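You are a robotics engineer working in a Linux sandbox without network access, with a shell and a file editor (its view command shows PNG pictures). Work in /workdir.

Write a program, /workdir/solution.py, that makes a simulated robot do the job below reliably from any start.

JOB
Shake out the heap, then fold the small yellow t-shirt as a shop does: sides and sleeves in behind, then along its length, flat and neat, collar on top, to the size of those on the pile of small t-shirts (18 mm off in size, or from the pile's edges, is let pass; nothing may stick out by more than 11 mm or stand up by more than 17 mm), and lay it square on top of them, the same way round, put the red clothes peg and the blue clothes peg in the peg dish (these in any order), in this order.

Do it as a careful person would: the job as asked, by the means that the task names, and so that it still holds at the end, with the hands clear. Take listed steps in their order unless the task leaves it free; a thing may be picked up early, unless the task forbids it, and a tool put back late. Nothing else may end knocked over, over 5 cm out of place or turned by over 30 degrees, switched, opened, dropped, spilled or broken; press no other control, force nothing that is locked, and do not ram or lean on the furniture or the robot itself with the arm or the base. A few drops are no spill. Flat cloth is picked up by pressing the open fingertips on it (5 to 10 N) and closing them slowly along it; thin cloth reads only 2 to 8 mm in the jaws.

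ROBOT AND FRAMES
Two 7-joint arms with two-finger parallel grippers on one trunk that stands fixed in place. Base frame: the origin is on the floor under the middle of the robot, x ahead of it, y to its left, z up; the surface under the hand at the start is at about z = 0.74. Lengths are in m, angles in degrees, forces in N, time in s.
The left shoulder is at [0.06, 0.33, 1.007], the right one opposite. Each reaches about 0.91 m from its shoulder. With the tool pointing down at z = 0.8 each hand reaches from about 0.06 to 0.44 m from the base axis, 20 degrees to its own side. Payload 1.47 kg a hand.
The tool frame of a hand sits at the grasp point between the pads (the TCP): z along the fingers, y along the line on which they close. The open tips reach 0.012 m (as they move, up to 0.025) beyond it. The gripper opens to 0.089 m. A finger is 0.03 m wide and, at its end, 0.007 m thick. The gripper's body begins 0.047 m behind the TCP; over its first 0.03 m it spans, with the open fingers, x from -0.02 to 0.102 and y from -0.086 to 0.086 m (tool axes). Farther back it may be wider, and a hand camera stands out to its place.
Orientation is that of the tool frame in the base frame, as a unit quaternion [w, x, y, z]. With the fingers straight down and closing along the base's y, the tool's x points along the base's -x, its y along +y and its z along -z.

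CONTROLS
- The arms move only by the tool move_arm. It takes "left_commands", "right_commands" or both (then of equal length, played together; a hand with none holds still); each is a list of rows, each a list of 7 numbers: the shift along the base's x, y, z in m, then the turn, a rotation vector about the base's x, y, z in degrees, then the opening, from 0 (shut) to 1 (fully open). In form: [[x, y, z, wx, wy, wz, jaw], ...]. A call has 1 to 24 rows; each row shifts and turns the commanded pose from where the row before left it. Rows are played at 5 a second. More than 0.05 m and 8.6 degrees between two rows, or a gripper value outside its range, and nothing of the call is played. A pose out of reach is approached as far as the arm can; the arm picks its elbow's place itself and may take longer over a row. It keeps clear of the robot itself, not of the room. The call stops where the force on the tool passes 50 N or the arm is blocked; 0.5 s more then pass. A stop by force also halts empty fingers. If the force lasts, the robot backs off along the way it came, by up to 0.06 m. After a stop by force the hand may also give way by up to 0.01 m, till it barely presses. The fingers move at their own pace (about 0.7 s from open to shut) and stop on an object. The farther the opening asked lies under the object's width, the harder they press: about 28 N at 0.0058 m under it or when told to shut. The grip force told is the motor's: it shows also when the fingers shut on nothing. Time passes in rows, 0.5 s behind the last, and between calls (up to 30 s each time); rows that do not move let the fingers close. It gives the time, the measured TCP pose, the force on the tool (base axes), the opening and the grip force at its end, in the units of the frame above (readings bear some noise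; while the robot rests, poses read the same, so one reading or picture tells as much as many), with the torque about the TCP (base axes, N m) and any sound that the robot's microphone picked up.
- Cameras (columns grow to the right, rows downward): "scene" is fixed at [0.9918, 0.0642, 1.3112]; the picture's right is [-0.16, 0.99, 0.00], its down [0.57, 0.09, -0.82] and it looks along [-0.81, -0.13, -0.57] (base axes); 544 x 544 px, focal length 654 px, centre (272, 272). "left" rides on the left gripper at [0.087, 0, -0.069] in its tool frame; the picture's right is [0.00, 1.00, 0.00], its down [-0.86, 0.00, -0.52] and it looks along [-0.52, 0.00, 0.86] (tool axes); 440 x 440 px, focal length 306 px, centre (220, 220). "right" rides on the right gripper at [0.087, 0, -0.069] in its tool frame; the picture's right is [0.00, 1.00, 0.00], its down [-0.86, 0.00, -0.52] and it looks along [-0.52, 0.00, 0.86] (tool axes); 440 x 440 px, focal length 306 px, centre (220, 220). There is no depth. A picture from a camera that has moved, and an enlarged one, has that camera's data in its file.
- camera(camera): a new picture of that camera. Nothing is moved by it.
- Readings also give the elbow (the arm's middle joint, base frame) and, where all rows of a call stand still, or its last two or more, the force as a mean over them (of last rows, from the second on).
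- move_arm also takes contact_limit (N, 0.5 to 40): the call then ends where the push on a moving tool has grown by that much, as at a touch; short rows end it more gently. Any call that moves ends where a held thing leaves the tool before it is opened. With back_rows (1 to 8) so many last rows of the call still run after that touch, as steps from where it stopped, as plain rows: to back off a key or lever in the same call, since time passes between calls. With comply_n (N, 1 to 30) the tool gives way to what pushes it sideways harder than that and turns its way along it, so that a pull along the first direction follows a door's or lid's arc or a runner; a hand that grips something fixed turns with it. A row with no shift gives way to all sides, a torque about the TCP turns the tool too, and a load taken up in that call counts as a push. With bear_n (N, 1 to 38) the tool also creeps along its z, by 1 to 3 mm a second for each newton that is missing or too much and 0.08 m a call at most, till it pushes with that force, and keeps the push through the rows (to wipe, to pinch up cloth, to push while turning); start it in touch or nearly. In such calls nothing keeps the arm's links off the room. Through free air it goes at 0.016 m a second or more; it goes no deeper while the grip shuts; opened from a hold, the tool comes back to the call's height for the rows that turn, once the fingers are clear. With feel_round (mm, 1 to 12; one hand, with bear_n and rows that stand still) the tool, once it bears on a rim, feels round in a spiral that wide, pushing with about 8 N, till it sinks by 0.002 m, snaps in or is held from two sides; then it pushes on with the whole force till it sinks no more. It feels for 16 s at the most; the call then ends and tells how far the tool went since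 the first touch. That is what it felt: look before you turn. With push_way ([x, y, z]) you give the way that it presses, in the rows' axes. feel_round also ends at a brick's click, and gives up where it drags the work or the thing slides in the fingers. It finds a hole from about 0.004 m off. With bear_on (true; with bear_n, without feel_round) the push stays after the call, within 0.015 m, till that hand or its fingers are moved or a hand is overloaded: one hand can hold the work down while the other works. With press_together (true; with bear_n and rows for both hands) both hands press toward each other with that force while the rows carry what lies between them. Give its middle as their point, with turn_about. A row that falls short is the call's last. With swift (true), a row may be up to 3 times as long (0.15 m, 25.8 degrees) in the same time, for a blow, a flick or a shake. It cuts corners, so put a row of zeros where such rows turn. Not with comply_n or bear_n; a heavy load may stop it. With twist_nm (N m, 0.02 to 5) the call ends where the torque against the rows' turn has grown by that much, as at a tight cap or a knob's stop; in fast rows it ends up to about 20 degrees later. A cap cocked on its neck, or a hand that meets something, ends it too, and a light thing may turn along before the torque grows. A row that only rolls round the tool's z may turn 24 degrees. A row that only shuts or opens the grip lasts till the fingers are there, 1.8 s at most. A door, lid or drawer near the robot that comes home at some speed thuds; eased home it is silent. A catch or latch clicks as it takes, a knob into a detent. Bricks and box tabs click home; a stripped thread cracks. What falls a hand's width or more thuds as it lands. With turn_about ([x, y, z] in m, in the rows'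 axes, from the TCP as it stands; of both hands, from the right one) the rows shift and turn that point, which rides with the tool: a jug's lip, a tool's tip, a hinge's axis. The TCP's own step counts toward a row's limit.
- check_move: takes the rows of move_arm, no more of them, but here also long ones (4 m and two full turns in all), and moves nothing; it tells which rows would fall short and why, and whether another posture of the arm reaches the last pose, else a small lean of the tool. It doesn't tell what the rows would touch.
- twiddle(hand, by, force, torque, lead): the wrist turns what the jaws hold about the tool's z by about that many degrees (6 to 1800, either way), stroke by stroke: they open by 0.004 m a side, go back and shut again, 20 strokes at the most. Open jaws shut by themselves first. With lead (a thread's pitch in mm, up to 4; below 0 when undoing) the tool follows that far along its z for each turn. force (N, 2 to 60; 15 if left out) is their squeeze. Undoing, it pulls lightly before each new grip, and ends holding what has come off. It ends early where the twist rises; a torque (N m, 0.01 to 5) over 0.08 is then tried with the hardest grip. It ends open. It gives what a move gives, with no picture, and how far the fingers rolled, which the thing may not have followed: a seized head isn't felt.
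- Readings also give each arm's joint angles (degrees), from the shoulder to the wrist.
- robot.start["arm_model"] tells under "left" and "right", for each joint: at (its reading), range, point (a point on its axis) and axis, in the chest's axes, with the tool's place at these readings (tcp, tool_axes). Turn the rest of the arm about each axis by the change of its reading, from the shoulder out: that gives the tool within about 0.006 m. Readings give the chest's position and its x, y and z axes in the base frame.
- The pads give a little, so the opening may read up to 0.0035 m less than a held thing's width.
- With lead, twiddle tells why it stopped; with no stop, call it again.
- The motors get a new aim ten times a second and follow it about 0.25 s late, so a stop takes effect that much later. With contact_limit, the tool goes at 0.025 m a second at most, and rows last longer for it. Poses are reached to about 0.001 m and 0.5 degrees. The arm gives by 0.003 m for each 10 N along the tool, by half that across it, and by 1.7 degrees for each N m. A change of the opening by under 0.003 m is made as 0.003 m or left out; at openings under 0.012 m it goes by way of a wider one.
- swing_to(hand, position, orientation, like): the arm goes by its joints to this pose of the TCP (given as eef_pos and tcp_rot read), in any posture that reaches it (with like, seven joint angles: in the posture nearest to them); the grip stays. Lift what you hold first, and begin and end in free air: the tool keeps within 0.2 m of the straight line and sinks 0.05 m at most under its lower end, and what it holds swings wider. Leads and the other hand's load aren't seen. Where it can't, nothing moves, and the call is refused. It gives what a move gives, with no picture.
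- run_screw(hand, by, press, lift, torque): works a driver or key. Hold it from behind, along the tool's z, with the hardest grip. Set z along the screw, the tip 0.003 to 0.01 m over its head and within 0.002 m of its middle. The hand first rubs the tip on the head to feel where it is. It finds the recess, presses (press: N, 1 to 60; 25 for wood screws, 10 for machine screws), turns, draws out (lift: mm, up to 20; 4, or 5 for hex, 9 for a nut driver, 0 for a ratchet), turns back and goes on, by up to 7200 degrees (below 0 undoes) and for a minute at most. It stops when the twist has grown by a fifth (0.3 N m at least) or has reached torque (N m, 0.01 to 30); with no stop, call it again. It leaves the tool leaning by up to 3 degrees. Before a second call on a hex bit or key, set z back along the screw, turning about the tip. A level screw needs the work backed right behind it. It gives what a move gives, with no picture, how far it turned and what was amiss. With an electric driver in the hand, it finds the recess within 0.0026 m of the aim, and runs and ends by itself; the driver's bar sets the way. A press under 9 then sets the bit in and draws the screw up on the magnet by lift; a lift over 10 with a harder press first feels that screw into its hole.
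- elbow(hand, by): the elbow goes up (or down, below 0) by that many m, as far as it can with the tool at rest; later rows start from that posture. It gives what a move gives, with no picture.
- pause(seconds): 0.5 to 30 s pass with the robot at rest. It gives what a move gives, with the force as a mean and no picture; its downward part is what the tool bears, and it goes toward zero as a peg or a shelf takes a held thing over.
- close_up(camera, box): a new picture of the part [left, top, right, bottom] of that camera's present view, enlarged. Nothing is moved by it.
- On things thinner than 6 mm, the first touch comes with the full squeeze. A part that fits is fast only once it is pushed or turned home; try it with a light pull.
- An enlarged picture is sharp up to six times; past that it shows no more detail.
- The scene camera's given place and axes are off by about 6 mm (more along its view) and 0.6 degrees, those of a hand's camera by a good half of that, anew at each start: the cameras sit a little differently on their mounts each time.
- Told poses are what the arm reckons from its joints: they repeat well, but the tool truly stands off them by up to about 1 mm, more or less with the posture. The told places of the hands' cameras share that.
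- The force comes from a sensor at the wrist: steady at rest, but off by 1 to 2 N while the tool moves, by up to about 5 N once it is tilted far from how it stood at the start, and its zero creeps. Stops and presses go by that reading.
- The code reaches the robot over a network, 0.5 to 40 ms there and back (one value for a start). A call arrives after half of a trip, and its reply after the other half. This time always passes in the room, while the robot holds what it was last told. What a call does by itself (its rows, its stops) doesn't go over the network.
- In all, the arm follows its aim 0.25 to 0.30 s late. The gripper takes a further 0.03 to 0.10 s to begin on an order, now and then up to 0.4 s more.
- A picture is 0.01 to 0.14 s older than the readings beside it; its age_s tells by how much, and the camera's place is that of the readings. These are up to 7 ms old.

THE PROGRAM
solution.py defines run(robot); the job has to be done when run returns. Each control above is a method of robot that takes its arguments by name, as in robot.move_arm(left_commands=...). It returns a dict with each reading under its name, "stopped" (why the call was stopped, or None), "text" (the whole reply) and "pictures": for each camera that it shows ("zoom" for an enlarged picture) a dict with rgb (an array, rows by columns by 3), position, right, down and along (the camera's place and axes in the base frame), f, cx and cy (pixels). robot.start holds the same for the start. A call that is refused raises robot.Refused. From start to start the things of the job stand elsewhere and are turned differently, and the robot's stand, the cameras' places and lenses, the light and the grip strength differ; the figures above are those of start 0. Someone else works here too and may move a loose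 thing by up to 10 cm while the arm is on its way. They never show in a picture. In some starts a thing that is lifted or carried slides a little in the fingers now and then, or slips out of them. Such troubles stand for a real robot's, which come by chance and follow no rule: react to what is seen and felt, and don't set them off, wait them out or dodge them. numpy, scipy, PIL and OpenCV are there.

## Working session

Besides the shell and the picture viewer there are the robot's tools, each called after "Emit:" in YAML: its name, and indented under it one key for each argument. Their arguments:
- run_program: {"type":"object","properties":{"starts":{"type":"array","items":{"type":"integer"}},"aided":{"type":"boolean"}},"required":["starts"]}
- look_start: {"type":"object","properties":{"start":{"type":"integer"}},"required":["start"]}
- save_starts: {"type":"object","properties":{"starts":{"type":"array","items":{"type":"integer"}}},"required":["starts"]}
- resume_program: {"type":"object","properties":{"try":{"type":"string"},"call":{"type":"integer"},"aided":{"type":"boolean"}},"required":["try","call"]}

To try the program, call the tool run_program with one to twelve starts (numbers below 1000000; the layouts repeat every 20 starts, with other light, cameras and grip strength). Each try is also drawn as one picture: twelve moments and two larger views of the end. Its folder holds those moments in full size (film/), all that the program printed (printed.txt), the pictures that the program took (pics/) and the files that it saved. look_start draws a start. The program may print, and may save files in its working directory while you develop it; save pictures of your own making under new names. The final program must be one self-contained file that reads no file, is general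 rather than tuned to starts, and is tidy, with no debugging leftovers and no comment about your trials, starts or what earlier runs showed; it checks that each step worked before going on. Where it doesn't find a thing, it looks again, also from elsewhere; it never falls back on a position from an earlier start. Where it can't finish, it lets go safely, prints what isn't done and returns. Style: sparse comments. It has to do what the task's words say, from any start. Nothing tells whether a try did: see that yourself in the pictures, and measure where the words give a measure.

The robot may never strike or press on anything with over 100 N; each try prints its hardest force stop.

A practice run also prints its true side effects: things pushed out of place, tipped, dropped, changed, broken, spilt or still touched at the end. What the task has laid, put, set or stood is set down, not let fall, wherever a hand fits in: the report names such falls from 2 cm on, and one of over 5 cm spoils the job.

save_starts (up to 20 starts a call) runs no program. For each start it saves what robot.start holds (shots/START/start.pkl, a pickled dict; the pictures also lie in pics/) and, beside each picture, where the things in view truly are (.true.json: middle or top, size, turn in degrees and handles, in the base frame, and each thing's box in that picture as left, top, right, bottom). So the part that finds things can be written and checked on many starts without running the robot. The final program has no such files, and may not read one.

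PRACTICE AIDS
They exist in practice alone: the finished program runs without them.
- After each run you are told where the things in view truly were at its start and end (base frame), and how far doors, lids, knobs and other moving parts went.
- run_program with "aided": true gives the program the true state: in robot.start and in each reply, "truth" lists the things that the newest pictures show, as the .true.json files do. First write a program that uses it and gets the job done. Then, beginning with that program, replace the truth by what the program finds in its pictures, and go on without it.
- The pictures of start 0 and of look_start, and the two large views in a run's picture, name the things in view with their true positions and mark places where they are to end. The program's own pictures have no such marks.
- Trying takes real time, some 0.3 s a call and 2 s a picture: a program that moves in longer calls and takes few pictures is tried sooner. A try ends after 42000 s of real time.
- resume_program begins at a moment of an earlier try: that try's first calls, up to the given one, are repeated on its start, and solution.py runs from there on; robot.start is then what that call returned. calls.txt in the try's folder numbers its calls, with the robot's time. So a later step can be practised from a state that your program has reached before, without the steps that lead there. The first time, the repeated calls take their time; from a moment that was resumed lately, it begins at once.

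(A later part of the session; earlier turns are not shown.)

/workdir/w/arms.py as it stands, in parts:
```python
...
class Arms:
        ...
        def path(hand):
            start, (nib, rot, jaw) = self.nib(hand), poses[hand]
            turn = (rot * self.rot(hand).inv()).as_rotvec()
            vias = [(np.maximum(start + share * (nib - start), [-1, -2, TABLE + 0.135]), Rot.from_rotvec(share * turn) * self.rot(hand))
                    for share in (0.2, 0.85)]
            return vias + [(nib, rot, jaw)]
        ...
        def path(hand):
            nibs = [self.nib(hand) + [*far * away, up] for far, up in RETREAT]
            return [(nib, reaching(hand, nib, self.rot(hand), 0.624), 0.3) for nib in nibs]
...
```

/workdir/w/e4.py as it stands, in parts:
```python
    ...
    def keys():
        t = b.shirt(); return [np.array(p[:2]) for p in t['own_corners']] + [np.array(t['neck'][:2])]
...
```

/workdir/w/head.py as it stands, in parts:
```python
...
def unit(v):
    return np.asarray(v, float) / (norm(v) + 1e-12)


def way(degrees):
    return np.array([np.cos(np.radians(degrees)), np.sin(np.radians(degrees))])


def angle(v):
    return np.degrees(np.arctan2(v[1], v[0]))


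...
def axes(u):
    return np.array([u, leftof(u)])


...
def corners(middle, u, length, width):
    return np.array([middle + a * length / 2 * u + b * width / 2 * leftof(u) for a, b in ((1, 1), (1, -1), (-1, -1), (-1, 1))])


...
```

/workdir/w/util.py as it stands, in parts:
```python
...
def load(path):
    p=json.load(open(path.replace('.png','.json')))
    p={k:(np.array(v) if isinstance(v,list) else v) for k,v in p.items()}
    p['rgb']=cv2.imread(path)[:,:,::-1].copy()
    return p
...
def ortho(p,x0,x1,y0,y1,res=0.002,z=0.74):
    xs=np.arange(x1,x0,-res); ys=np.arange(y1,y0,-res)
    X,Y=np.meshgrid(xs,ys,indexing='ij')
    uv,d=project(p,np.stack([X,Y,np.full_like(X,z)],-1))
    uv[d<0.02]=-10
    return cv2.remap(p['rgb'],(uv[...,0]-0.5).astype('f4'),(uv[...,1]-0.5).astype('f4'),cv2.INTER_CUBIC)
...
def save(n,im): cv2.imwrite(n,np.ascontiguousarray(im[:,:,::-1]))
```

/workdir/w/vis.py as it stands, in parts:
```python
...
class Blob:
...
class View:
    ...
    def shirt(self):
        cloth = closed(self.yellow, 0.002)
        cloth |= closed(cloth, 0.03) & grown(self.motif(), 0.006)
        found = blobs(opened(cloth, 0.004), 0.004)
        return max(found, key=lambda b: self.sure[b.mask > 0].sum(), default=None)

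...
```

```bash
cd /workdir; cat w/head.py w/consts.py w/vis.py w/arms.py
```

```text
from contextlib import suppress
from itertools import product

import cv2
import numpy as np
from numpy.linalg import norm
from scipy.spatial.transform import Rotation as Rot
from scipy.stats import theilslopes

TABLE = 0.74
HANDS = ('left', 'right')
SHOULDER = {'left': np.array([0.06, 0.33, 1.007]), 'right': np.array([0.06, -0.33, 1.007])}
POSTURE = {'left': [30, 10, 0, 80, 0, 100, 0], 'right': [10, 10, 0, 80, 0, 100, 0]}
FULL = 0.089
NIB = 0.024
UP = np.array([0., 0., 1.])


def unit(v):
    return np.asarray(v, float) / (norm(v) + 1e-12)


def way(degrees):
    return np.array([np.cos(np.radians(degrees)), np.sin(np.radians(degrees))])


def angle(v):
    return np.degrees(np.arctan2(v[1], v[0]))


def wrap(a, period=360):
    return (a + period / 2) % period - period / 2


def leftof(v):
    return np.array([-v[1], v[0]])


def at(xy, height):
    return np.array([xy[0], xy[1], TABLE + height])


def tilt(toward, lean):
    e = way(toward)
    return Rot.from_rotvec(np.radians(lean) * np.array([e[1], -e[0], 0]))


def facing(heading, lean=0.):
    """Fingers down, camera toward heading, fingertips leaning that way."""
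    return tilt(heading, lean) * Rot.from_euler('z', heading, degrees=True) * Rot.from_euler('x', 180, degrees=True)


def fingertips(xy, height, rot, width):
    """Where the nib has to be for the open fingers to reach down to that height."""
    rise = np.abs(rot.inv().apply(UP)[:2]) @ (0.014, width / 2 + 0.007)
    return at(xy, height + rise) + shortening(width) * rot.apply(UP)


def shortening(width):
    return NIB + 0.030 - np.sqrt(0.055 ** 2 - (width / 2 - 0.0089) ** 2)


def azimuth(hand, p):
    return angle(np.asarray(p)[:2] - SHOULDER[hand][:2])


def stretch(hand, nib, rot):
    """Distance from shoulder to wrist that a fingertip pose asks for."""
    z = rot.apply(UP)
    flange = np.asarray(nib) - (0.247 + NIB) * z - SHOULDER[hand]
    return norm(flange - 0.076 * unit(flange - (flange @ z) * z))


def reaching(hand, nib, rot, limit=0.618):
    """The orientation rot, leant away from the shoulder or toward it as far as the reach needs."""
    leans = range(0, 88, 3) if stretch(hand, nib, rot) > 0.215 else range(0, -34, -3)
    tries = [tilt(azimuth(hand, nib), lean) * rot for lean in leans]
    return min(tries, key=lambda r: beyond(0.215 - stretch(hand, nib, r), stretch(hand, nib, r) - limit))


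def stance(hand, xy, heading, least=0):
    """The heading and lean nearest to those asked for that reach a place on the table."""
    own = azimuth(hand, xy)
    for share in np.linspace(0, 1, 11):
        h = heading + (own - heading) * share
        for lean in range(least, max(least, int(16 + 32 * share)) + 1, 2):
            if stretch(hand, at(xy, 0.03), facing(h, lean)) < 0.625:
                return h, lean
    return own, 48


def natural(hand, xy, heading):
    """The heading or its opposite, whichever is easier on the wrist."""
    return azimuth(hand, xy) + wrap(heading - azimuth(hand, xy), 180)


def span(hand, xy):
    return norm(np.asarray(xy)[:2] - SHOULDER[hand][:2])


def heading_of(rot):
    return angle(rot.apply([0, 1, 0])) + 90


def abreast(u, roll=0.):
    """Orientations for two hands side by side that close along u, their tips leaning that way by roll."""
    return {hand: tilt(angle(u), roll) * facing(angle(u) - 90, lean) for hand, lean in zip(HANDS, (4, -3))}


def axes(u):
    return np.array([u, leftof(u)])


def pusher(xy, normal, lean, roll):
    """The pose in which the fingers touch the pile's edge at xy: tips first if lean is above 0, and shut if rolled."""
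    cos, sin = way(abs(lean))
    height = 0.003 + 0.015 * sin + 0.0001 * abs(roll)
    back = 0.015 * cos if lean > 0 else (0.015 + (0.035 - height) * sin) / cos
    rot = facing(normal + 180 * (lean <= 0), abs(lean)) * Rot.from_euler('x', roll, degrees=True)
    return at(xy - back * way(normal), height) + (0 if roll else 0.012) * rot.apply(UP), rot, 0. if roll else 1.


def corners(middle, u, length, width):
    return np.array([middle + a * length / 2 * u + b * width / 2 * leftof(u) for a, b in ((1, 1), (1, -1), (-1, -1), (-1, 1))])


def around(xy, r):
    return [xy] + [xy + r * way(a) for a in (0, 90, -90, 180)]


def cheapest(cost, *ranges):
    return min(product(*ranges), key=lambda choice: cost(*choice))


def beyond(*excesses):
    return sum(max(0, e) for e in excesses)




PILE = 0.041
PRESS = 5
PEG_LEAN = 15
STEPS = 24
PATIENCE = 720
TOLERANCE = 0.016
HOLD = 0.077
HEM_BITE = 0.032
LINE = way(-42)
WAIST = np.linspace(0.05, 0.22, 12)
SIDE = np.linspace(0.03, 0.4, 20)
OUTLINE = (0, 0.175), (0.14, 0.175), (0.27, 0.205), (0.36, 0.22), (0.43, 0.18)
ARC = (0, 0.03, 0), (0.23, 0.012, 0.3), (0.6, 0.012, 0.35), (0.9, 0.016, 0.15), (1, 0.016, 0)
HEM_ARC = (0, 0.035), (0.23, 0.152), (0.6, 0.178), (0.82, 0.118), (0.92, 0.072), (1, 0.022)
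RETREAT = (0.001, 0.0015), (0.003, 0.0035), (0.011, 0.0065), (0.031, 0.027), (0.031, 0.07)
ASKEW = {'left': 0.1, 'right': 0.15}
SLACK = {'left': {1: 0.004, -1: 0.02}, 'right': {1: 0.03, -1: 0.04}}
HULL = np.array([(x, side * y, z) for x, y, z in ((0.016, 0.028, 0), (-0.016, 0.028, 0), (0, 0.048, -0.04), (0.02, 0.072, -0.071),
                                                  (-0.02, 0.072, -0.071), (0.102, 0.025, -0.075), (-0.035, 0, -0.1)) for side in (1, -1)])
DODGES = sorted(product(np.arange(0, 0.15, 0.007), (0, 25, -25, 55, -55), (0, 26)), key=lambda d: d[0] + 0.0003 * (abs(d[1]) + d[2]))
BACKWARD = sorted(product((0, -7, -14), (0, 15, -15, 28, -28)), key=lambda t: abs(t[1]) - 2 * t[0])
RES = 0.002
WOOD = np.array([185., 140., 98.])
GX, GY, GN = 1.15, 0.45, (520, 720)


def cell(xy):
    xy = np.asarray(xy, float)
    return np.stack([GY - xy[..., 1], GX - xy[..., 0]], -1) / RES


def place(uv):
    uv = np.asarray(uv, float)
    return np.stack([GX - uv[..., 1] * RES, GY - uv[..., 0] * RES], -1)


GRID = place(np.dstack(np.meshgrid(np.arange(GN[1]), np.arange(GN[0]))))


def filled(outline):
    return cv2.fillPoly(np.zeros(GN, 'u1'), [cv2.convexHull(cell(outline).round().astype('i4'))], 1)


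def disc(r):
    n = 2 * int(round(r / RES)) + 1
    return cv2.getStructuringElement(cv2.MORPH_ELLIPSE, (n, n))


def opened(mask, r):
    return cv2.morphologyEx(mask.astype('u1'), cv2.MORPH_OPEN, disc(r))


def closed(mask, r):
    return cv2.morphologyEx(mask.astype('u1'), cv2.MORPH_CLOSE, disc(r))


def blobs(mask, least=0.):
    """The filled outlines of a mask, largest first."""
    found = cv2.findContours(mask.astype('u1'), cv2.RETR_EXTERNAL, cv2.CHAIN_APPROX_NONE)[0]
    found = sorted((c for c in found if cv2.contourArea(c) * RES ** 2 > least), key=cv2.contourArea, reverse=True)
    return [Blob(c) for c in found[:8]]


class Blob:
    def __init__(self, contour):
        self.mask = cv2.drawContours(np.zeros(GN, 'u1'), [contour], -1, 1, -1)
        self.edge = place(contour[:, 0])
        self.points = place(np.argwhere(self.mask)[:, ::-1])
        self.centre = self.points.mean(0)
        self.area = len(self.points) * RES ** 2

    def turn(self, r):
        """How sharply the outline turns outward at each of its points, seen over a length r."""
        n = int(r / RES / 1.1)
        back, ahead = self.edge - np.roll(self.edge, n, 0), np.roll(self.edge, -n, 0) - self.edge
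        return wrap(angle(ahead.T) - angle(back.T))

    def inside(self, xy, inset):
        """A place just inside the outline near xy, and the way that leads outward from it."""
        rim = self.edge[np.argmin(norm(self.edge - xy, axis=1))]
        out = unit(rim - self.points[norm(self.points - rim, axis=1) < 0.04].mean(0))
        return rim - inset * out, out

    def tip(self, toward):
        """The corner that lies far out in a direction."""
        return self.edge[np.argmax(self.edge @ toward + 0.0005 * self.turn(0.025))]

    def flap(self):
        """The corner of a square flap, as a cuff makes it: the inner end of a straight stretch between two corners."""
        whole = blobs(filled(self.edge))[0]
        turn, n = whole.turn(0.035), len(whole.edge)
        gap = np.array([norm(self.edge - p, axis=1).min() for p in whole.edge])
        best = -1e9, 0, 0
        for i in range(n):
            for j in range(i + 36, i + 50):
                run = np.arange(i, j) % n
                bow = np.abs((whole.edge[run] - whole.edge[i]) @ leftof(unit(whole.edge[j % n] - whole.edge[i])))
                best = max(best, (turn[i] + turn[j % n] - 6000 * (bow + gap[run]).mean(), i, j % n))
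        end = min(whole.edge[list(best[1:])], key=lambda p: norm(p - whole.centre))
        return self.edge[np.argmax(self.turn(0.018) - 3000 * norm(self.edge - end, axis=1))]

    def hem(self):
        """The two corners of a square end as wide as the shirt's body, if one faces the robot."""
        best, some = (0,), self.points[::3]
        for u in map(way, range(-60, 61, 2)):
            along, across = some @ u, some @ leftof(u)
            start = np.percentile(along, 1)
            band = across[along < start + 0.12]
            width = np.ptp(np.percentile(band, [0.5, 99.5]))
            fill = 3 * len(band) * RES ** 2 / (0.122 * width)
            if 0.27 < width < 0.385 and fill > best[0]:
                best = fill, u, start
        if best[0] < 0.95 or self.area < 0.1:
            return None
        _, u, start = best
        rim = self.edge[self.edge @ u < start + 0.12]
        return [rim[np.argmax(rim @ (side * leftof(u) - u))] for side in (1, -1)]

    def flank(self, origin, u, side, stations):
        """How far the outline lies from an axis, to one side of it, at stations along it."""
        along, out = (self.edge - origin) @ u, side * (self.edge - origin) @ leftof(u)
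        return np.array([out[np.abs(along - s) < 0.004].max(initial=-1) for s in stations])

    def frame(self, guess):
        """Middle, axis (the one nearest to a guess), length and width of a rectangular thing."""
        chords = np.roll(self.edge, -5, 0) - np.roll(self.edge, 5, 0)
        slopes = angle(chords.T)
        mean = np.degrees(np.angle(np.exp(4j * np.radians(slopes)).sum())) / 4
        for _ in range(3):
            off = wrap(slopes - mean, 90)
            mean += np.sum(off[np.abs(off) < 15]) / max(1, np.sum(np.abs(off) < 15))
        u = way(guess + wrap(mean - guess, 90))
        ends = []
        for e in (u, leftof(u)):
            stations = np.linspace(*np.percentile((self.points - self.centre) @ leftof(e), [12, 88]), 15)
            ends.append([np.median(self.flank(self.centre, leftof(e), side, stations)) for side in (-1, 1)])
        (front, back), (left, right) = ends
        return self.centre + (front - back) / 2 * u + (left - right) / 2 * leftof(u), u, front + back, left + right

    def long_axis(self):
        return np.linalg.eigh(np.cov(self.points.T))[1][:, 1]


def grown(mask, r):
    return cv2.distanceTransform((mask == 0).astype('u1'), cv2.DIST_L2, 3) * RES <= r


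def smooth(values, weight, r, doubt=1e-3):
    """The local mean of values over the places that have weight."""
    def blur(a):
        small = cv2.resize(a.astype('f4'), None, fx=0.25, fy=0.25, interpolation=cv2.INTER_AREA)
        return cv2.resize(cv2.GaussianBlur(small, (0, 0), r / RES / 4), GN[::-1])
    return blur(values * weight) / (blur(weight) + doubt)


def laid(pic, image, height):
    """A camera's image as it falls on a level plane."""
    ray = np.dstack([GRID, np.full(GN, TABLE + height)]) - pic['position']
    depth = np.maximum(ray @ pic['along'], 1e-3)
    u = pic['cx'] + pic['f'] * (ray @ pic['right']) / depth - 0.5
    v = pic['cy'] + pic['f'] * (ray @ pic['down']) / depth - 0.5
    return cv2.remap(image, u.astype('f4'), v.astype('f4'), cv2.INTER_LINEAR)


def tall_things(views):
    """Where two views from above agree best on a plane well above the table, and the wickerwork that joins on."""
    grains = []
    for view in views:
        grey = np.log(np.asarray(view.pic['rgb'], 'f4')[..., 1:].mean(2) + 8)
        grains.append(cv2.GaussianBlur(grey, (0, 0), 1) - cv2.GaussianBlur(grey, (0, 0), 3))
        grains[-1][3 * len(grey) // 4:] = 0
    heights, match = np.arange(-0.03, 0.13, 0.005), []
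    for height in heights:
        a, b = (laid(view.pic, grain, height) for view, grain in zip(views, grains))
        match.append(cv2.GaussianBlur(a * b, (0, 0), 6) / (cv2.GaussianBlur(a * a + b * b, (0, 0), 6) / 2 + 2e-5))
    sure, height = np.max(match, 0) > 0.55, heights[np.argmax(match, 0)]
    known = [grown(v.sure, 0.04) | grown(opened(v.colours['teal'], 0.01), 0.02) for v in views]
    raised = sure & (height > np.median(height[sure]) + 0.055) & ~np.any(known, 0)
    raised = closed(opened(raised, 0.006), 0.03)
    straw = opened(closed(np.all([view.straw for view in views], 0), 0.006), 0.02) & grown(raised, 0.13)
    return [filled(b.edge) for b in blobs(raised | straw, 0.0012) if raised[b.mask > 0].sum() * RES ** 2 > 0.0012]


class Room:
    """Tells how far places lie from what stands on the table; things: a mask for each height."""

    def __init__(self, things):
        depth = lambda mask: cv2.distanceTransform(mask.astype('u1'), cv2.DIST_L2, 3) * RES
        self.maps = {height: depth(mask == 0) - depth(mask) for height, mask in things.items()}

    def gap(self, points):
        points = np.atleast_2d(points)
        col, row = np.clip(cell(points[:, :2]), 0, (GN[1] - 1, GN[0] - 1)).astype(int).T
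        return min(np.maximum(far[row, col], points[:, 2] - TABLE - height).min() for height, far in self.maps.items())

    def hand_gap(self, nib, rot):
        return self.gap(nib + rot.apply(HULL))


class View:
    """A picture laid out on a level plane, with its colours sorted."""

    def __init__(self, pic, height=0.005):
        self.pic = pic
        rgb = cv2.GaussianBlur(np.asarray(pic['rgb'], 'f4'), (0, 0), 0.7)
        flat = laid(pic, np.dstack([rgb, np.ones(rgb.shape[:2], 'f4')]), height)
        self.seen = flat[..., 3] > 0.999
        self.rgb = flat[..., :3] * self.seen[..., None]
        r, g, b = np.moveaxis(self.rgb + 1, 2, 0)
        woody = (r > g) & (g > b) & (b > 0.55 * g) & (g > 60) & (r > 1.15 * b)
        wood = np.median(self.rgb[woody], axis=0) if woody.sum() > 500 else WOOD
        hue = (g - b) / np.maximum(r - b, 8) - (wood[1] - wood[2]) / (wood[0] - wood[2])
        rich = wood[2] / wood[1] - b / g
        warm = (r > g * 0.97) & (r > 1.25 * b) & (g > 18)
        dim = np.clip(1 - g / wood[1], 0, 1)
        self.sure = opened(warm & (hue + 0.45 * rich - 0.22 * dim > 0.2) & (hue > 0.08) & (rich > 0.22), 0.004)
        bare = woody & (np.abs(hue) < 0.06) & (r < 252) & ~grown(self.sure, 0.03)
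        hue = hue - smooth(hue, bare, 0.05)
        soft = cv2.GaussianBlur(hue, (0, 0), 1.5)
        # Overexposed wood looks yellowish, so there the cloth has to outdo the wood around it.
        glare = woody & (r > 250) & (rich < 0.05) & (g < 235) & ~grown(self.sure, 0.06)
        bar = 0.028 + (r > 248) * 2 * smooth(np.maximum(hue, 0), glare, 0.05, 0.04)
        plain = (hue + 0.45 * rich - 0.22 * dim > 0.08) & (hue > 0.055) & (rich > 0.06)
        shiny = (soft > bar) & (hue > 0.6 * bar) & (dim < 0.1)
        self.yellow = warm & (plain & grown(self.sure, 0.03) | shiny & grown(self.sure, 0.12))
        self.straw = warm & (soft > bar - 0.006)
        r, g, b = np.moveaxis((self.rgb + 4) * (WOOD / wood) * (wood[1] / WOOD[1]), 2, 0)
        self.colours = {'green': (g > 1.08 * r) & (g > 1.14 * b) & (g > 0.25 * wood[1]),
                        'teal': (g > 1.25 * r) & (b > 0.86 * g) & (b < 1.22 * g),
                        'blue': (b > 1.25 * g) & (b > 1.3 * r),
                        'red': (r > 1.9 * g) & (r > 1.9 * b) & ((b > 0.55 * g) | (r > 2.6 * g)) & (r > 0.25 * wood[0]),
                        'pale': rich < -0.14}

    def shirt(self):
        cloth = closed(self.yellow, 0.002)
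        cloth |= closed(cloth, 0.03) & grown(self.motif(), 0.006)
        found = blobs(opened(cloth, 0.004), 0.004)
        return max(found, key=lambda b: self.sure[b.mask > 0].sum(), default=None)

    def motif(self):
        return (self.colours['pale'] | self.colours['red']) & ~self.colours['teal'] & ~self.colours['green']

    def printed(self, shirt, inset):
        """Whether the print on the shirt's front is in view."""
        return (self.motif() & (cv2.erode(shirt.mask, disc(inset)) > 0)).sum() > 80

    def things(self, colour, least, most=1.):
        mask = closed(self.colours[colour], 0.004) & ~closed(self.sure, 0.04 * (colour in ('red', 'blue')))
        return [b for b in blobs(opened(mask, 0.002), least) if b.area < most]

    def table_edge(self, xy):
        """How far ahead the table begins, on the robot's side of xy."""
        (left, top), (right, _) = cell([xy + [-0.14, 0.12], xy - [0, 0.12]]).astype(int)
        light = cv2.blur(np.log(self.rgb[top:, left:right] + 10), (5, 3))
        valid = self.seen[top:, left:right]
        change = np.abs(light[:-7] - light[7:]).max(2) * (valid[:-7] & valid[7:])
        change = np.percentile(change, 30, axis=1)
        first = np.argmax(change > min(0.12, 0.5 * change.max()))
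        return place([0, top + first + 6])[0]


class Unfinished(Exception):
    pass


class Arms:
    """Moves the hands; places are those of the shut fingertips."""

    def __init__(self, robot):
        self.robot = robot
        self.now = robot.start
        self.jaw = {h: 1. for h in HANDS}
        self.grip = {}
        self.room = None

    def rot(self, hand):
        return Rot.from_quat(np.roll(self.now[hand + '_tcp_rot'], -1))

    def nib(self, hand):
        return np.array(self.now[hand + '_eef_pos']) + NIB * self.rot(hand).apply(UP)

    def force(self, hand):
        return np.array(self.now[hand + '_force'])

    def holding(self, hands):
        return [h for h in hands if self.now[h + '_width'] > 0.0009]

    def there(self, hand, nib, slack=0.012):
        return norm(self.nib(hand) - nib) < slack

    def play(self, rows, **options):
        for i in range(0, len(next(iter(rows.values()))), 24):
            part = {h + '_commands': np.array(r[i:i + 24], float).tolist() for h, r in rows.items()}
            self.now = self.robot.move_arm(**part, **options)
            for h in rows:
                self.jaw[h] = part[h + '_commands'][-1][6]
            if self.now['stopped']:
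                return False
        return True

    def move(self, paths, step=0.048, **options):
        """paths: for each hand a list of (nib, orientation, opening); what is left out stays."""
        last = {h: (self.nib(h), self.rot(h), self.jaw[h]) for h in paths}
        rows = {h: [] for h in paths}
        turn = 8.4 * min(2.5, max(1, step / 0.048))
        for stops in zip(*paths.values()):
            legs, n = {}, 1
            for h, stop in zip(paths, stops):
                p0, r0, j0 = last[h]
                p1, r1, j1 = last[h] = [*stop, *last[h][len(stop):]]
                spin = (r1 * r0.inv()).as_rotvec(degrees=True)
                shift = p1 - p0 - NIB * (r1.apply(UP) - r0.apply(UP))
                n = max(n, int(np.ceil(max(norm(shift) / step, norm(spin) / turn) - 1e-6)))
                legs[h] = shift, spin, j0, j1
            for h, (shift, spin, j0, j1) in legs.items():
                rows[h] += [[*shift / n, *spin / n, j] for j in np.linspace(j0, j1, n + 1)[1:]]
        return self.play(rows, swift=step > 0.049, **options)

    def swing(self, hand, nib, rot):
        with suppress(self.robot.Refused):
            self.now = self.robot.swing_to(hand=hand, position=(nib - NIB * rot.apply(UP)).tolist(),
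                                           orientation=np.roll(rot.as_quat(), 1).tolist(), like=POSTURE[hand])

    def askew(self, hand):
        """How far the elbow has strayed sideways from above the line between shoulder and wrist."""
        wrist = self.nib(hand) - 0.27 * self.rot(hand).apply(UP)
        return abs((self.now[hand + '_elbow'] - SHOULDER[hand])[:2] @ leftof(way(azimuth(hand, wrist))))

    def travel(self, poses):
        """Takes empty hands to (nib, orientation, opening), clear of what lies on the table."""
        def path(hand):
            start, (nib, rot, jaw) = self.nib(hand), poses[hand]
            turn = (rot * self.rot(hand).inv()).as_rotvec()
            vias = [(np.maximum(start + share * (nib - start), [-1, -2, TABLE + 0.135]), Rot.from_rotvec(share * turn) * self.rot(hand))
                    for share in (0.2, 0.85)]
            return vias + [(nib, rot, jaw)]
        for hands in (list(poses), *([h] for h in poses)):
            hands = [h for h in hands if not self.there(h, poses[h][0], 0.02) or self.jaw[h] != poses[h][2]
                     or (poses[h][1] * self.rot(h).inv()).magnitude() > 0.08]
            if hands:
                self.move({h: path(h) for h in hands}, 0.11)
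        for hand in poses:
            if self.askew(hand) > ASKEW[hand] or self.now[hand + '_elbow'][1] > SHOULDER['left'][1] + 0.04:
                with suppress(self.robot.Refused):
                    self.now = self.robot.elbow(hand=hand, by=0.2)
        return all(self.there(h, poses[h][0], 0.02) for h in poses)

    def untwist(self, hand):
        """Swings an arm whose shoulder or wrist has turned over back to its usual posture."""
        joints = self.now[hand + '_joint angles']
        if abs(joints[2]) > 85 or abs(joints[4]) > 120:
            pose = self.nib(hand), self.rot(hand), self.jaw[hand]
            high = np.maximum(pose[0], [-1, -2, TABLE + 0.2])
            if not self.there(hand, high):
                self.move({hand: [(high,)]}, 0.11)
            self.swing(hand, high, pose[1])
            self.travel({hand: pose})

    def above(self, hand, nib):
        rot = reaching(hand, nib, self.grip[hand])
        return next(nib + z * UP for z in np.arange(0, 0.2, 0.01) if self.room.hand_gap(nib + z * UP, rot) > 0.002 or z > 0.11)

    def carry(self, paths, step=0.048):
        """Takes held cloth through places, above what stands there; tells whether every hand still holds it."""
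        paths = {h: [self.above(h, p) for p in path] for h, path in paths.items()}
        for _ in range(3):
            self.move({h: [(p, reaching(h, p, self.grip[h])) for p in path] for h, path in paths.items()}, step)
            if len(self.holding(paths)) < len(paths):
                return False
            if all(self.there(h, path[-1], 0.02) for h, path in paths.items()) \
                    or any(word in (self.now['stopped'] or '') for word in ('force', 'blocked')):
                break
            passed = min(np.argmin(norm(np.array(path) - self.nib(h), axis=1)) for h, path in paths.items())
            paths = {h: path[min(passed + 1, len(path) - 1):] for h, path in paths.items()}
        return True

    def pinch(self, targets, width=0.04, lift=0.03):
        """Picks up flat cloth; targets: for each hand a place and an orientation."""
        if not all(targets.values()):
            return False
        poses = {}
        for h, (nib, rot) in targets.items():
            self.grip[h] = rot
            rise = np.abs(rot.inv().apply(UP)[:2]) @ (0.012, width / 2)
            poses[h] = nib + (0.002 + rise) * UP + shortening(width) * rot.apply(UP), rot
        if not self.travel({h: (p + 0.07 * UP, r, width / FULL) for h, (p, r) in poses.items()}):
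            return False
        self.move({h: [(p + z * UP, r) for z in (0.04, 0.018, 0.004, 0)] for h, (p, r) in poses.items()})
        if not all(self.there(h, p, 0.014) for h, (p, r) in poses.items()):
            self.release(targets)
            return False
        rows = {}
        for h in targets:
            trim = np.interp(self.force(h)[2], (0.8, 1.6, 5, 25), (-0.003, -0.0012, 0, 0.006))
            rock = 0.0012 * way(heading_of(self.grip[h]))
            rows[h] = [[*rock * (-1) ** k, trim * (k == 0), 0, 0, 0, width / FULL * max(0, 1 - (k + 1) / 4)]
                       for k in range(8)] + [[0, 0, lift / 3, 0, 0, 0, 0], [0, 0, lift * 2 / 3, 0, 0, 0, 0]]
        self.play(rows)
        if len(self.holding(targets)) < len(targets):
            self.move({h: [(np.r_[self.nib(h)[:2], p[2] + 0.008],)] for h, (p, r) in poses.items()})
            self.release(targets)
            return False
        return True

    def gather(self, edges, u, bite, clear, steepest, press):
        """Takes all layers at an edge of folded cloth: one finger bears on them, the other sweeps in along the table."""
        self.grip.update(abreast(u))
        wide = bite + clear

        def stop(hand, width, height, thick=0.):
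            rot = abreast(u, min(steepest, np.degrees(thick / (width + 0.007))))[hand]
            return fingertips(edges[hand] + (bite - width / 2) * u, height, rot, width), rot, width / FULL

        if not self.travel({h: stop(h, wide, 0.07) for h in edges}):
            return False
        self.untwist('right')
        free = {h: self.force(h)[2] for h in edges}
        self.move({h: [stop(h, wide, z) for z in (0.04, 0.02, 0.008, 0.004)] for h in edges})
        if all(self.there(h, stop(h, wide, 0.004)[0], 0.01) for h in edges):
            thick = {h: max(0.002, self.nib(h)[2] - stop(h, wide, 0)[0][2] - 0.0005 * beyond(3 + free[h] - self.force(h)[2])) for h in edges}
            say('  seat', np.array(list(thick.values())))
            widths = *[wide] * 4, *np.linspace(wide, 0.008, round(wide / 0.007))
            self.move({h: [stop(h, w, -0.001, thick[h]) for w in widths] for h in edges}, bear_n=press)
            self.play({h: [[0, 0, z, 0, 0, 0, 0] for z in (0.0005, 0.001, 0.001, 0.02)] for h in edges})
            if len(self.holding(edges)) == len(edges):
                return True
        self.release(edges, -u)
        return False

    def release(self, hands, away=np.zeros(2)):
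        def path(hand):
            nibs = [self.nib(hand) + [*far * away, up] for far, up in RETREAT]
            return [(nib, reaching(hand, nib, self.rot(hand), 0.624), 0.3) for nib in nibs]
        self.move({h: path(h) for h in hands})

    def shake(self, hands, size):
        self.play({h: [[0, 0, -size, 0, 0, 0, 0], [0] * 7, [0, 0, size, 0, 0, 0, 0], [0] * 7] * 2 for h in hands},
                  swift=True)
        return len(self.holding(hands)) == len(hands)
```

```bash
cd /workdir; cat w/fit.py; cat w/f2.py; python3 - <<'E'
import pickle
S=pickle.load(open('/tmp/states.pkl','rb'))
print(len(S)); print(S[0].keys() if isinstance(S[0],dict) else type(S[0]))
s=S[3]
for k,v in s.items():
    print(k, getattr(v,'shape',None) or v)
from collections import Counter
print(Counter(s['state'] for s in S))
import itertools
for n,g in itertools.groupby(S,key=lambda s:s['name']):
    print(n,[x['state'] for x in g])
E
```

```text
import sys; sys.path.insert(0,'/workdir/w')
from rv import *
import pickle
exec(''.join(open('/workdir/w/'+f).read() for f in ('head.py','consts.py','vis.py')))
if __name__=='__main__':
    out=[]
    for d in sorted(glob.glob('/workdir/runs/02[457]_start*')+glob.glob('/workdir/runs/031_start*')):
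        L=open(d+'/log.txt').read().split('\n'); ls={l[1]:l for l in looks(d)}; k=0; hands=None; last=None
        for i,l in enumerate(L):
            m=re.match(r'#(\d+) look',l)
            if m: last=int(m[1])
            if l.startswith('#') and 'spread.release' in l and 'pinch' not in l: hands=[[float(x) for x in g.split()] for g in re.findall(r'[lr]:\[(.*?)\]',l)]
            if l.startswith('survey'): base=[float(x) for x in l.split('[')[2].split(']')[0].split()]
            if l.startswith('STATE'):
                st=l.split()[1]
                if st in ('spread','again') and last in ls:
                    v=View(load(ls[last][0])); s=v.shirt()
                    if s is not None:
                        out.append(dict(name=f"{d[-3:]}.{k}",state=st,file=ls[last][0],truth=ls[last][2],hands=hands,base=base,contour=cell(s.edge).round().astype('i4')[:,None],hem='hem None' not in l,motif=GRID[v.motif()&(s.mask>0)]))
                k+=1
    pickle.dump(out,open('/tmp/states.pkl','wb')); print(len(out),sum(o['truth'] is not None for o in out))
import sys; sys.path.insert(0,'/workdir/w')
from rv import *
size=int(sys.argv[2]); n=int(sys.argv[3]); tiles=[]
for spec in sys.argv[1].split(','):
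    s,*rng=spec.split(':'); d=f'/workdir/runs/{sys.argv[4] if len(sys.argv)>4 else "031"}_start{s}'
    L=open(d+'/log.txt').read().split('\n'); ls={l[1]:l[0] for l in looks(d)}; T=[]; last=None
    for i,l in enumerate(L):
        m=re.match(r'#(\d+) look',l)
        if m: last=int(m[1])
        if l.startswith('survey'): base=[float(x) for x in l.split('[')[2].split(']')[0].split()]
        if l.startswith('STATE'):
            p=load(ls[last]); W=0.72; box=(base[0]-0.1,base[0]-0.1+W,base[1]-W/2-0.02,base[1]+W/2-0.02); res=W/size
            im=ortho(p,*box,res,0.745)[:size,:size].copy()
            j=i+1; got=False
            while j<len(L) and not L[j].startswith('STATE'):
                if 'pinch' in L[j] and ' w0.00' in L[j] and not got:
                    got=True
                    for h,xyz,w in re.findall(r'([lr]):\[(.*?)\].*?w([\d.]+)',L[j]):
                        q=[float(x) for x in xyz.split()]; uv=(int((box[3]-q[1])/res),int((box[1]-q[0])/res))
                        cv2.circle(im,uv,4,(255,0,255) if h=='l' else (0,0,255),2)
                j+=1
            cv2.putText(im,f"{s}.{len(T)} {l.split()[1]} {l.split()[-1][:5]}",(3,13),0,0.45,(0,0,255),1); T.append(im)
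    if rng: T=T[int(rng[0]):int(rng[1])]
    tiles+=T
tiles+=[tiles[0]*0]*(-len(tiles)%n)
save('/workdir/w/a.png',np.vstack([np.hstack(tiles[i:i+n]) for i in range(0,len(tiles),n)]))
180
dict_keys(['name', 'state', 'file', 'truth', 'hands', 'base', 'contour', 'hem', 'motif'])
name 601.3
state again
file /workdir/runs/024_start601/pics/070_right.png
truth right
hands [[0.593, -0.016, 0.844], [0.72, -0.524, 0.845]]
base [0.385, -0.26]
contour (777, 1, 2)
hem True
motif (7, 2)
Counter({'spread': 99, 'again': 81})
600.2 ['spread']
600.3 ['again']
601.2 ['spread']
601.3 ['again']
602.2 ['spread']
603.2 ['spread']
603.4 ['spread']
603.5 ['spread']
603.6 ['spread']
603.7 ['spread']
603.8 ['again']
605.2 ['spread']
605.3 ['spread']
605.4 ['again']
605.9 ['spread']
606.3 ['spread']
606.5 ['spread']
606.6 ['again']
609.2 ['spread']
609.3 ['again']
611.2 ['spread']
611.3 ['again']
611.8 ['spread']
611.9 ['again']
613.2 ['spread']
613.3 ['again']
613.5 ['spread']
613.6 ['again']
613.7 ['again']
613.8 ['again']
613.9 ['again']
616.2 ['spread']
616.3 ['again']
617.2 ['spread']
619.2 ['spread']
619.3 ['again']
700.2 ['spread']
702.2 ['spread']
703.2 ['spread']
703.3 ['again']
704.2 ['spread']
704.3 ['again']
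705.2 ['spread']
705.3 ['again']
707.2 ['spread']
707.3 ['again']
708.2 ['spread']
710.2 ['spread']
710.3 ['again']
712.2 ['spread']
712.3 ['again']
713.2 ['spread']
716.2 ['spread']
716.3 ['again']
718.2 ['spread']
718.3 ['again']
718.5 ['spread']
801.2 ['spread']
801.3 ['again']
801.5 ['spread']
801.6 ['again']
805.2 ['spread']
805.3 ['again']
806.2 ['spread']
809.2 ['spread']
810.2 ['spread']
810.3 ['again']
810.4 ['again']
811.2 ['spread']
811.4 ['spread']
812.2 ['spread']
812.4 ['again']
814.3 ['spread']
814.4 ['again']
814.6 ['spread']
815.2 ['spread']
815.3 ['again']
816.2 ['spread']
816.3 ['again']
816.5 ['spread']
816.6 ['again']
817.2 ['spread']
817.3 ['again']
817.4 ['again']
817.6 ['spread']
817.7 ['again']
819.2 ['spread']
819.3 ['again']
819.5 ['again']
900.2 ['spread']
900.3 ['again']
900.6 ['spread']
900.7 ['again']
900.9 ['spread']
900.10 ['again']
900.12 ['spread']
900.13 ['again']
900.15 ['spread']
900.16 ['again']
900.18 ['spread']
900.19 ['again']
900.21 ['spread']
900.22 ['again']
900.25 ['spread']
901.2 ['spread']
902.2 ['spread']
902.3 ['again']
904.2 ['spread']
904.3 ['again']
905.2 ['spread']
905.4 ['again']
905.7 ['spread']
905.8 ['again']
905.10 ['spread']
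905.11 ['again']
905.13 ['spread']
905.14 ['again']
905.18 ['spread']
905.19 ['again']
905.23 ['spread']
909.2 ['spread']
909.3 ['again']
911.2 ['spread']
911.3 ['again']
911.5 ['again']
911.8 ['spread']
911.9 ['again']
911.11 ['again']
911.14 ['spread']
911.15 ['again']
911.16 ['again']
911.18 ['spread']
911.19 ['again']
911.22 ['spread']
911.24 ['again']
912.2 ['spread']
912.3 ['again']
912.5 ['again']
912.8 ['spread']
912.11 ['spread']
912.14 ['spread']
912.16 ['spread']
912.17 ['again']
912.19 ['spread']
912.20 ['again']
912.22 ['spread']
912.25 ['spread']
914.2 ['spread']
914.4 ['spread']
914.5 ['again']
914.8 ['spread']
914.9 ['again']
914.11 ['spread']
914.12 ['again']
914.15 ['spread']
914.16 ['again']
914.19 ['spread']
914.20 ['again']
914.22 ['spread']
914.23 ['again']
916.2 ['spread']
916.3 ['again']
916.5 ['again']
917.2 ['spread']
917.4 ['again']
918.2 ['spread']
918.3 ['again']
918.5 ['spread']
918.6 ['again']
918.8 ['spread']
918.9 ['again']
918.11 ['spread']
918.12 ['again']
918.14 ['spread']
918.15 ['again']
918.17 ['spread']
918.18 ['again']
918.20 ['spread']
918.23 ['spread']
918.24 ['again']
```

```bash
cd /workdir; cat w/rv.py; rm -f w/a.png; python3 w/f2.py 900:4:22,918:0:18 260 6
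```

```text
import sys; sys.path.insert(0,'/workdir/w')
from util import *
import re
def looks(d):
    fs=sorted(f for f in glob.glob(d+'/pics/*.png') if not os.path.basename(f).startswith('000'))
    L=open(d+'/log.txt').read().split('\n'); out=[]; tag='start'
    for i,l in enumerate(L):
        m=re.match(r'#(\d+) look (\w+)',l)
        if m and m[2]!='start':
            t=eval(L[i+1].split('truth ')[1]) if 'truth {' in L[i+1] else None
            out.append((int(m[1]),m[2],t,tag))
        m=re.match(r'#(\d+) \[.*?\] ([\w.]+)',l)
        if m: tag=m[2]
    return [(f,)+o for f,o in zip(fs,out)]
def tile(f,n,cam,t,tag,size,box,name='',marks=True):
    p=load(f); res=(box[1]-box[0])/size
    if cam!='right': im=cv2.resize(p['rgb'],(size,size),interpolation=cv2.INTER_AREA)
    else:
        if 'transfer' in tag or 'place' in tag:
            c=p['position']; box=(c[0]-0.2,c[0]+0.3,c[1]-0.22,c[1]+0.28); res=0.5/size; z=0.78
        else: z=0.745
        im=ortho(p,*box,res,z)[:size,:size].copy()
        if t and marks:
            for nm,q in zip(['H1','H2','S1','S2','N'],t['own_corners']+[t['neck']]):
                uv=(int((box[3]-q[1])/res),int((box[1]-q[0])/res)); cv2.circle(im,uv,2,(255,0,255),-1); cv2.putText(im,nm,(uv[0]+3,uv[1]),0,0.35,(255,0,255),1)
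    cv2.putText(im,f"{name} #{n} {tag.split('.')[0]} {(t['lies_open'],t['top_z']) if t else ''}",(4,14),0,0.42,(0,0,255),1)
    return im
if __name__=='__main__':
    run=sys.argv[1]; size=int(sys.argv[3]); sel=eval(sys.argv[4]); rows=[]; W=float(sys.argv[5]) if len(sys.argv)>5 else 0.64
    for s in sys.argv[2].split(','):
        d=f'/workdir/runs/{run}_start{s}' if run!='-' else f'/workdir/runs/{s}'; ls=looks(d)
        c=load(next(l for l in ls if l[2]=='right')[0])['position']; cx=c[0]+0.12; cy=c[1]+0.04
        box=(cx-W/2,cx+W/2,cy-W/2,cy+W/2)
        rows.append([tile(*l,size,box,s) for i,l in enumerate(ls) if sel(i,l)])
    n=max(map(len,rows))
    save('/workdir/w/a.png',np.vstack([np.hstack(r+[r[0]*0]*(n-len(r))) for r in rows]))
```

View /workdir/w/a.png

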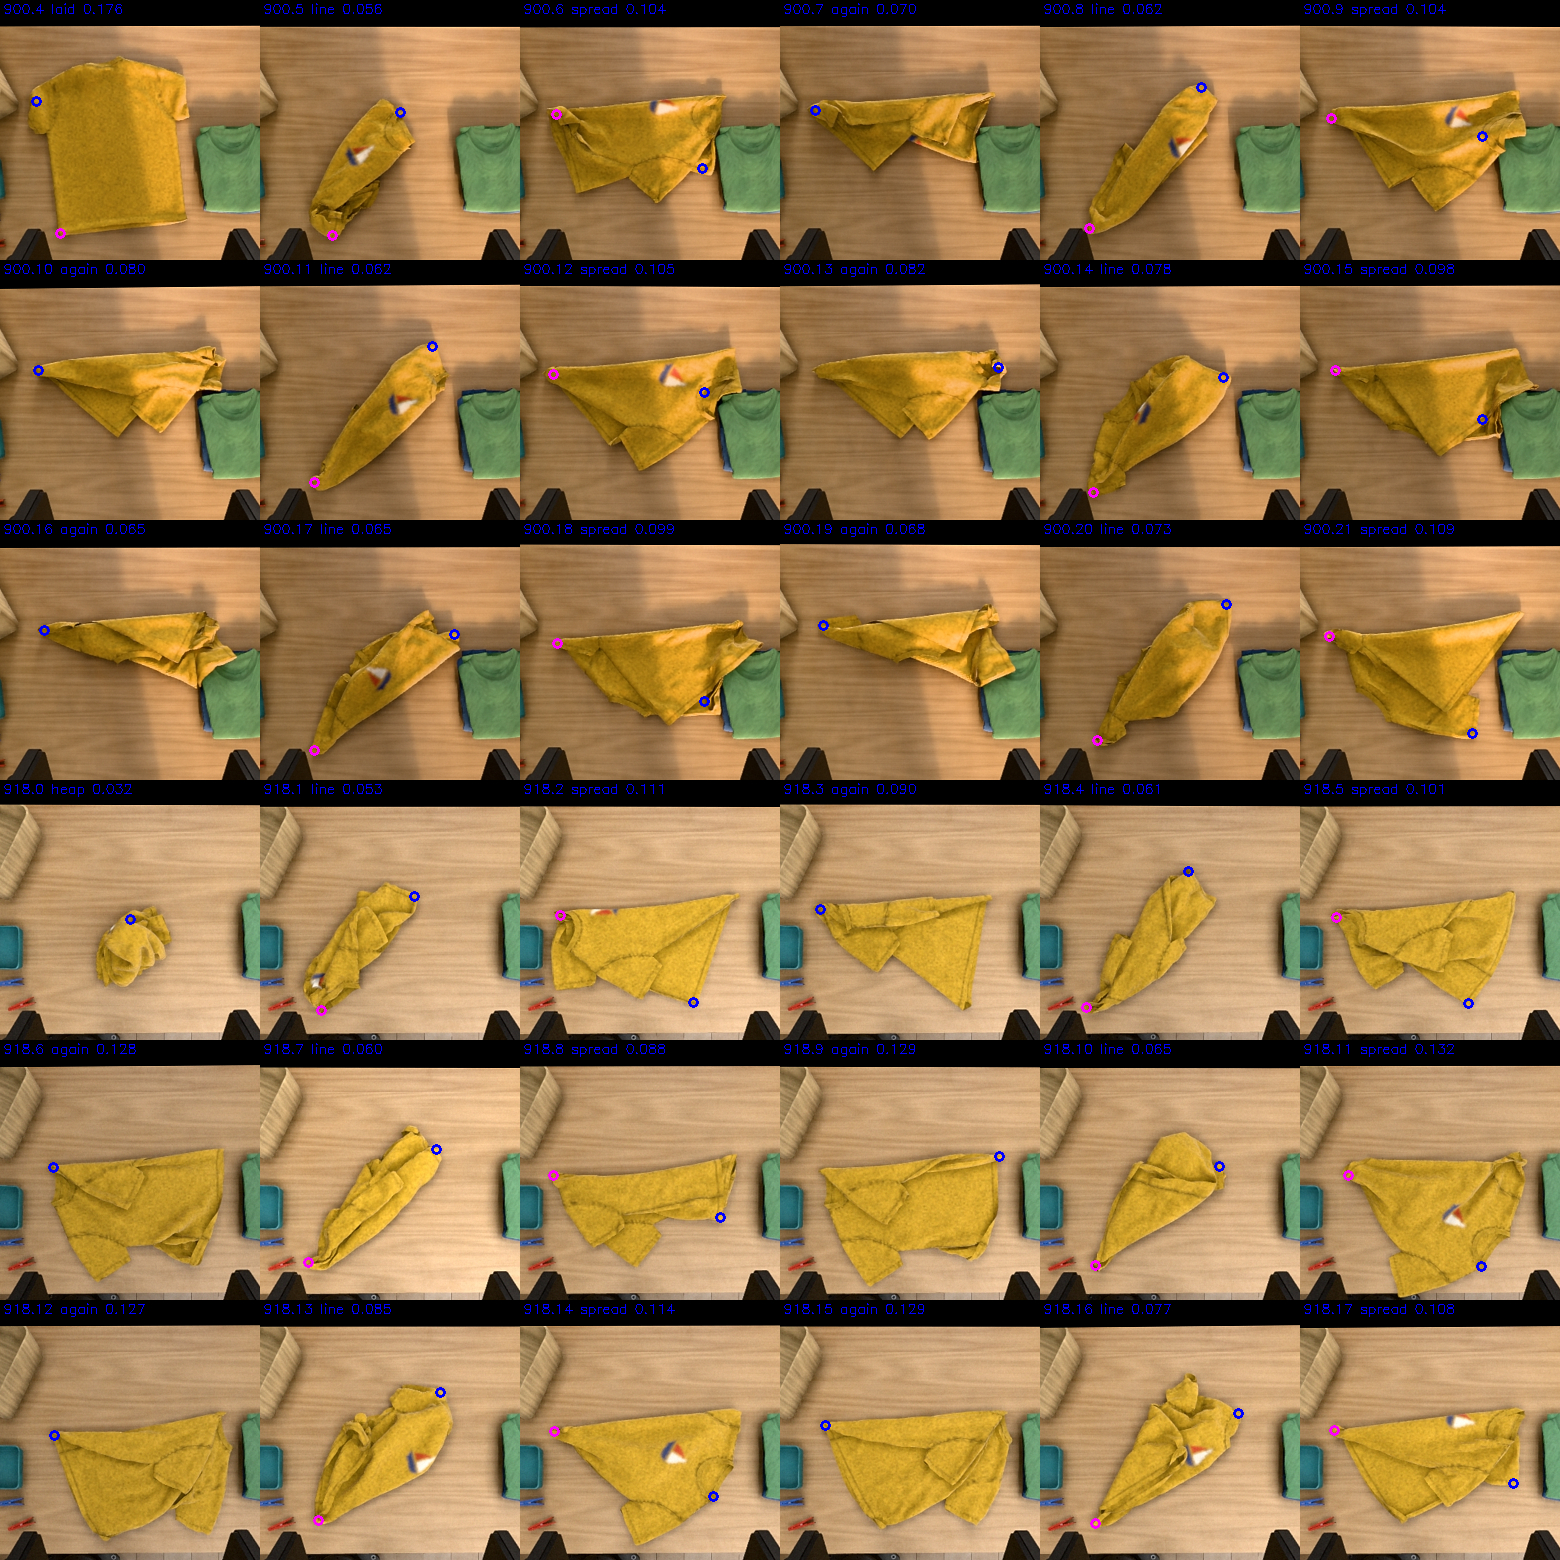

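```bash
cd /workdir; cat > w/sil.py <<'E'
HALF = np.array([(0, 0.175), (0.29, 0.175), (0.27, 0.205), (0.34, 0.275), (0.44, 0.175), (0.48, 0.06)])
PATTERN = np.vstack([HALF, HALF[::-1] * [1, -1]])
SEAM = np.vstack([np.linspace(p, q, int(norm(q - p) / 0.03) + 1, endpoint=False) for p, q in zip(PATTERN, np.roll(PATTERN, -1, 0))])


def hung(shirt, slant):
    """Fits the pattern, doubled along the far edge by which it was held; gives the match and the pattern's corners."""
    frame = max((axes(way(a)) for a in angle(slant) + np.arange(-16, 17, 2)),
                key=lambda f: np.sum(shirt.edge @ f[1] > (shirt.edge @ f[1]).max() - 0.015))
    spots = shirt.edge @ frame.T
    top = spots[:, 1].max() - 0.004
    ends = np.percentile(spots[spots[:, 1] > top - 0.03, 0], [0, 100])
    middle = np.array([ends.mean(), top])

    def doubled(outline):
        canvas = cv2.fillPoly(np.zeros((120, 100), 'u1'), [np.int32((outline / 0.01 + [50, 59.5]) * 16)], 1, shift=4)
        return canvas[:60] | canvas[:59:-1]
    seen, fits = doubled(spots - middle), []
    for p, q in product(SEAM[SEAM[:, 1] > 0], SEAM):
        if -0.05 < norm(q - p) - np.ptp(ends) < 0.07:
            outline = (PATTERN - (p + q) / 2) @ axes(unit(q - p)).T
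            model = doubled(outline)
            fits.append(((model & seen).sum() / (model | seen).sum(), outline))
    match, outline = max(fits, key=lambda fit: fit[0], default=(0, PATTERN))
    return match, (middle + np.c_[outline[:, 0], -np.abs(outline[:, 1])]) @ frame, (middle + outline) @ frame
E
cat > w/silt.py <<'E'
import sys,time; sys.path.insert(0,'/workdir/w')
from rv import *
import pickle
exec(''.join(open('/workdir/w/'+f).read() for f in ('head.py','consts.py','vis.py','sil.py')))
S=pickle.load(open('/tmp/states.pkl','rb'))
sel=[s for s in S if eval(sys.argv[1])]; size=int(sys.argv[2]); n=int(sys.argv[3]); tiles=[]
for s in sel:
    b=Blob(s['contour']); t=time.time(); m,c,full=hung(b,way(-84)); t=time.time()-t
    W=0.66; box=(b.centre[0]-0.29,b.centre[0]-0.29+0.5,b.centre[1]-W/2,b.centre[1]+W/2); res=W/size
    im=ortho(load(s['file']),*box,res,0.745)[:int(size*0.75),:size].copy()
    uv=lambda q:(int((box[3]-q[1])/res),int((box[1]-q[0])/res))
    for i,col in ((0,(255,0,0)),(11,(255,0,0)),(3,(0,0,255)),(8,(0,0,255)),(5,(0,160,0)),(6,(0,160,0))):
        cv2.circle(im,uv(c[i]),3,col,-1)
    cv2.putText(im,f"{s['name']} {s['state'][0]} {m:.2f}",(3,13),0,0.45,(0,0,255),1); tiles.append(im)
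print(len(tiles),t)
tiles+=[tiles[0]*0]*(-len(tiles)%n)
save('/workdir/w/a.png',np.vstack([np.hstack(tiles[i:i+n]) for i in range(0,len(tiles),n)]))
E
rm -f w/a.png; python3 w/silt.py "s['name'][:3] in ('900','918','912','914','911')" 230 8
```

```text
68 0.021628856658935547
```

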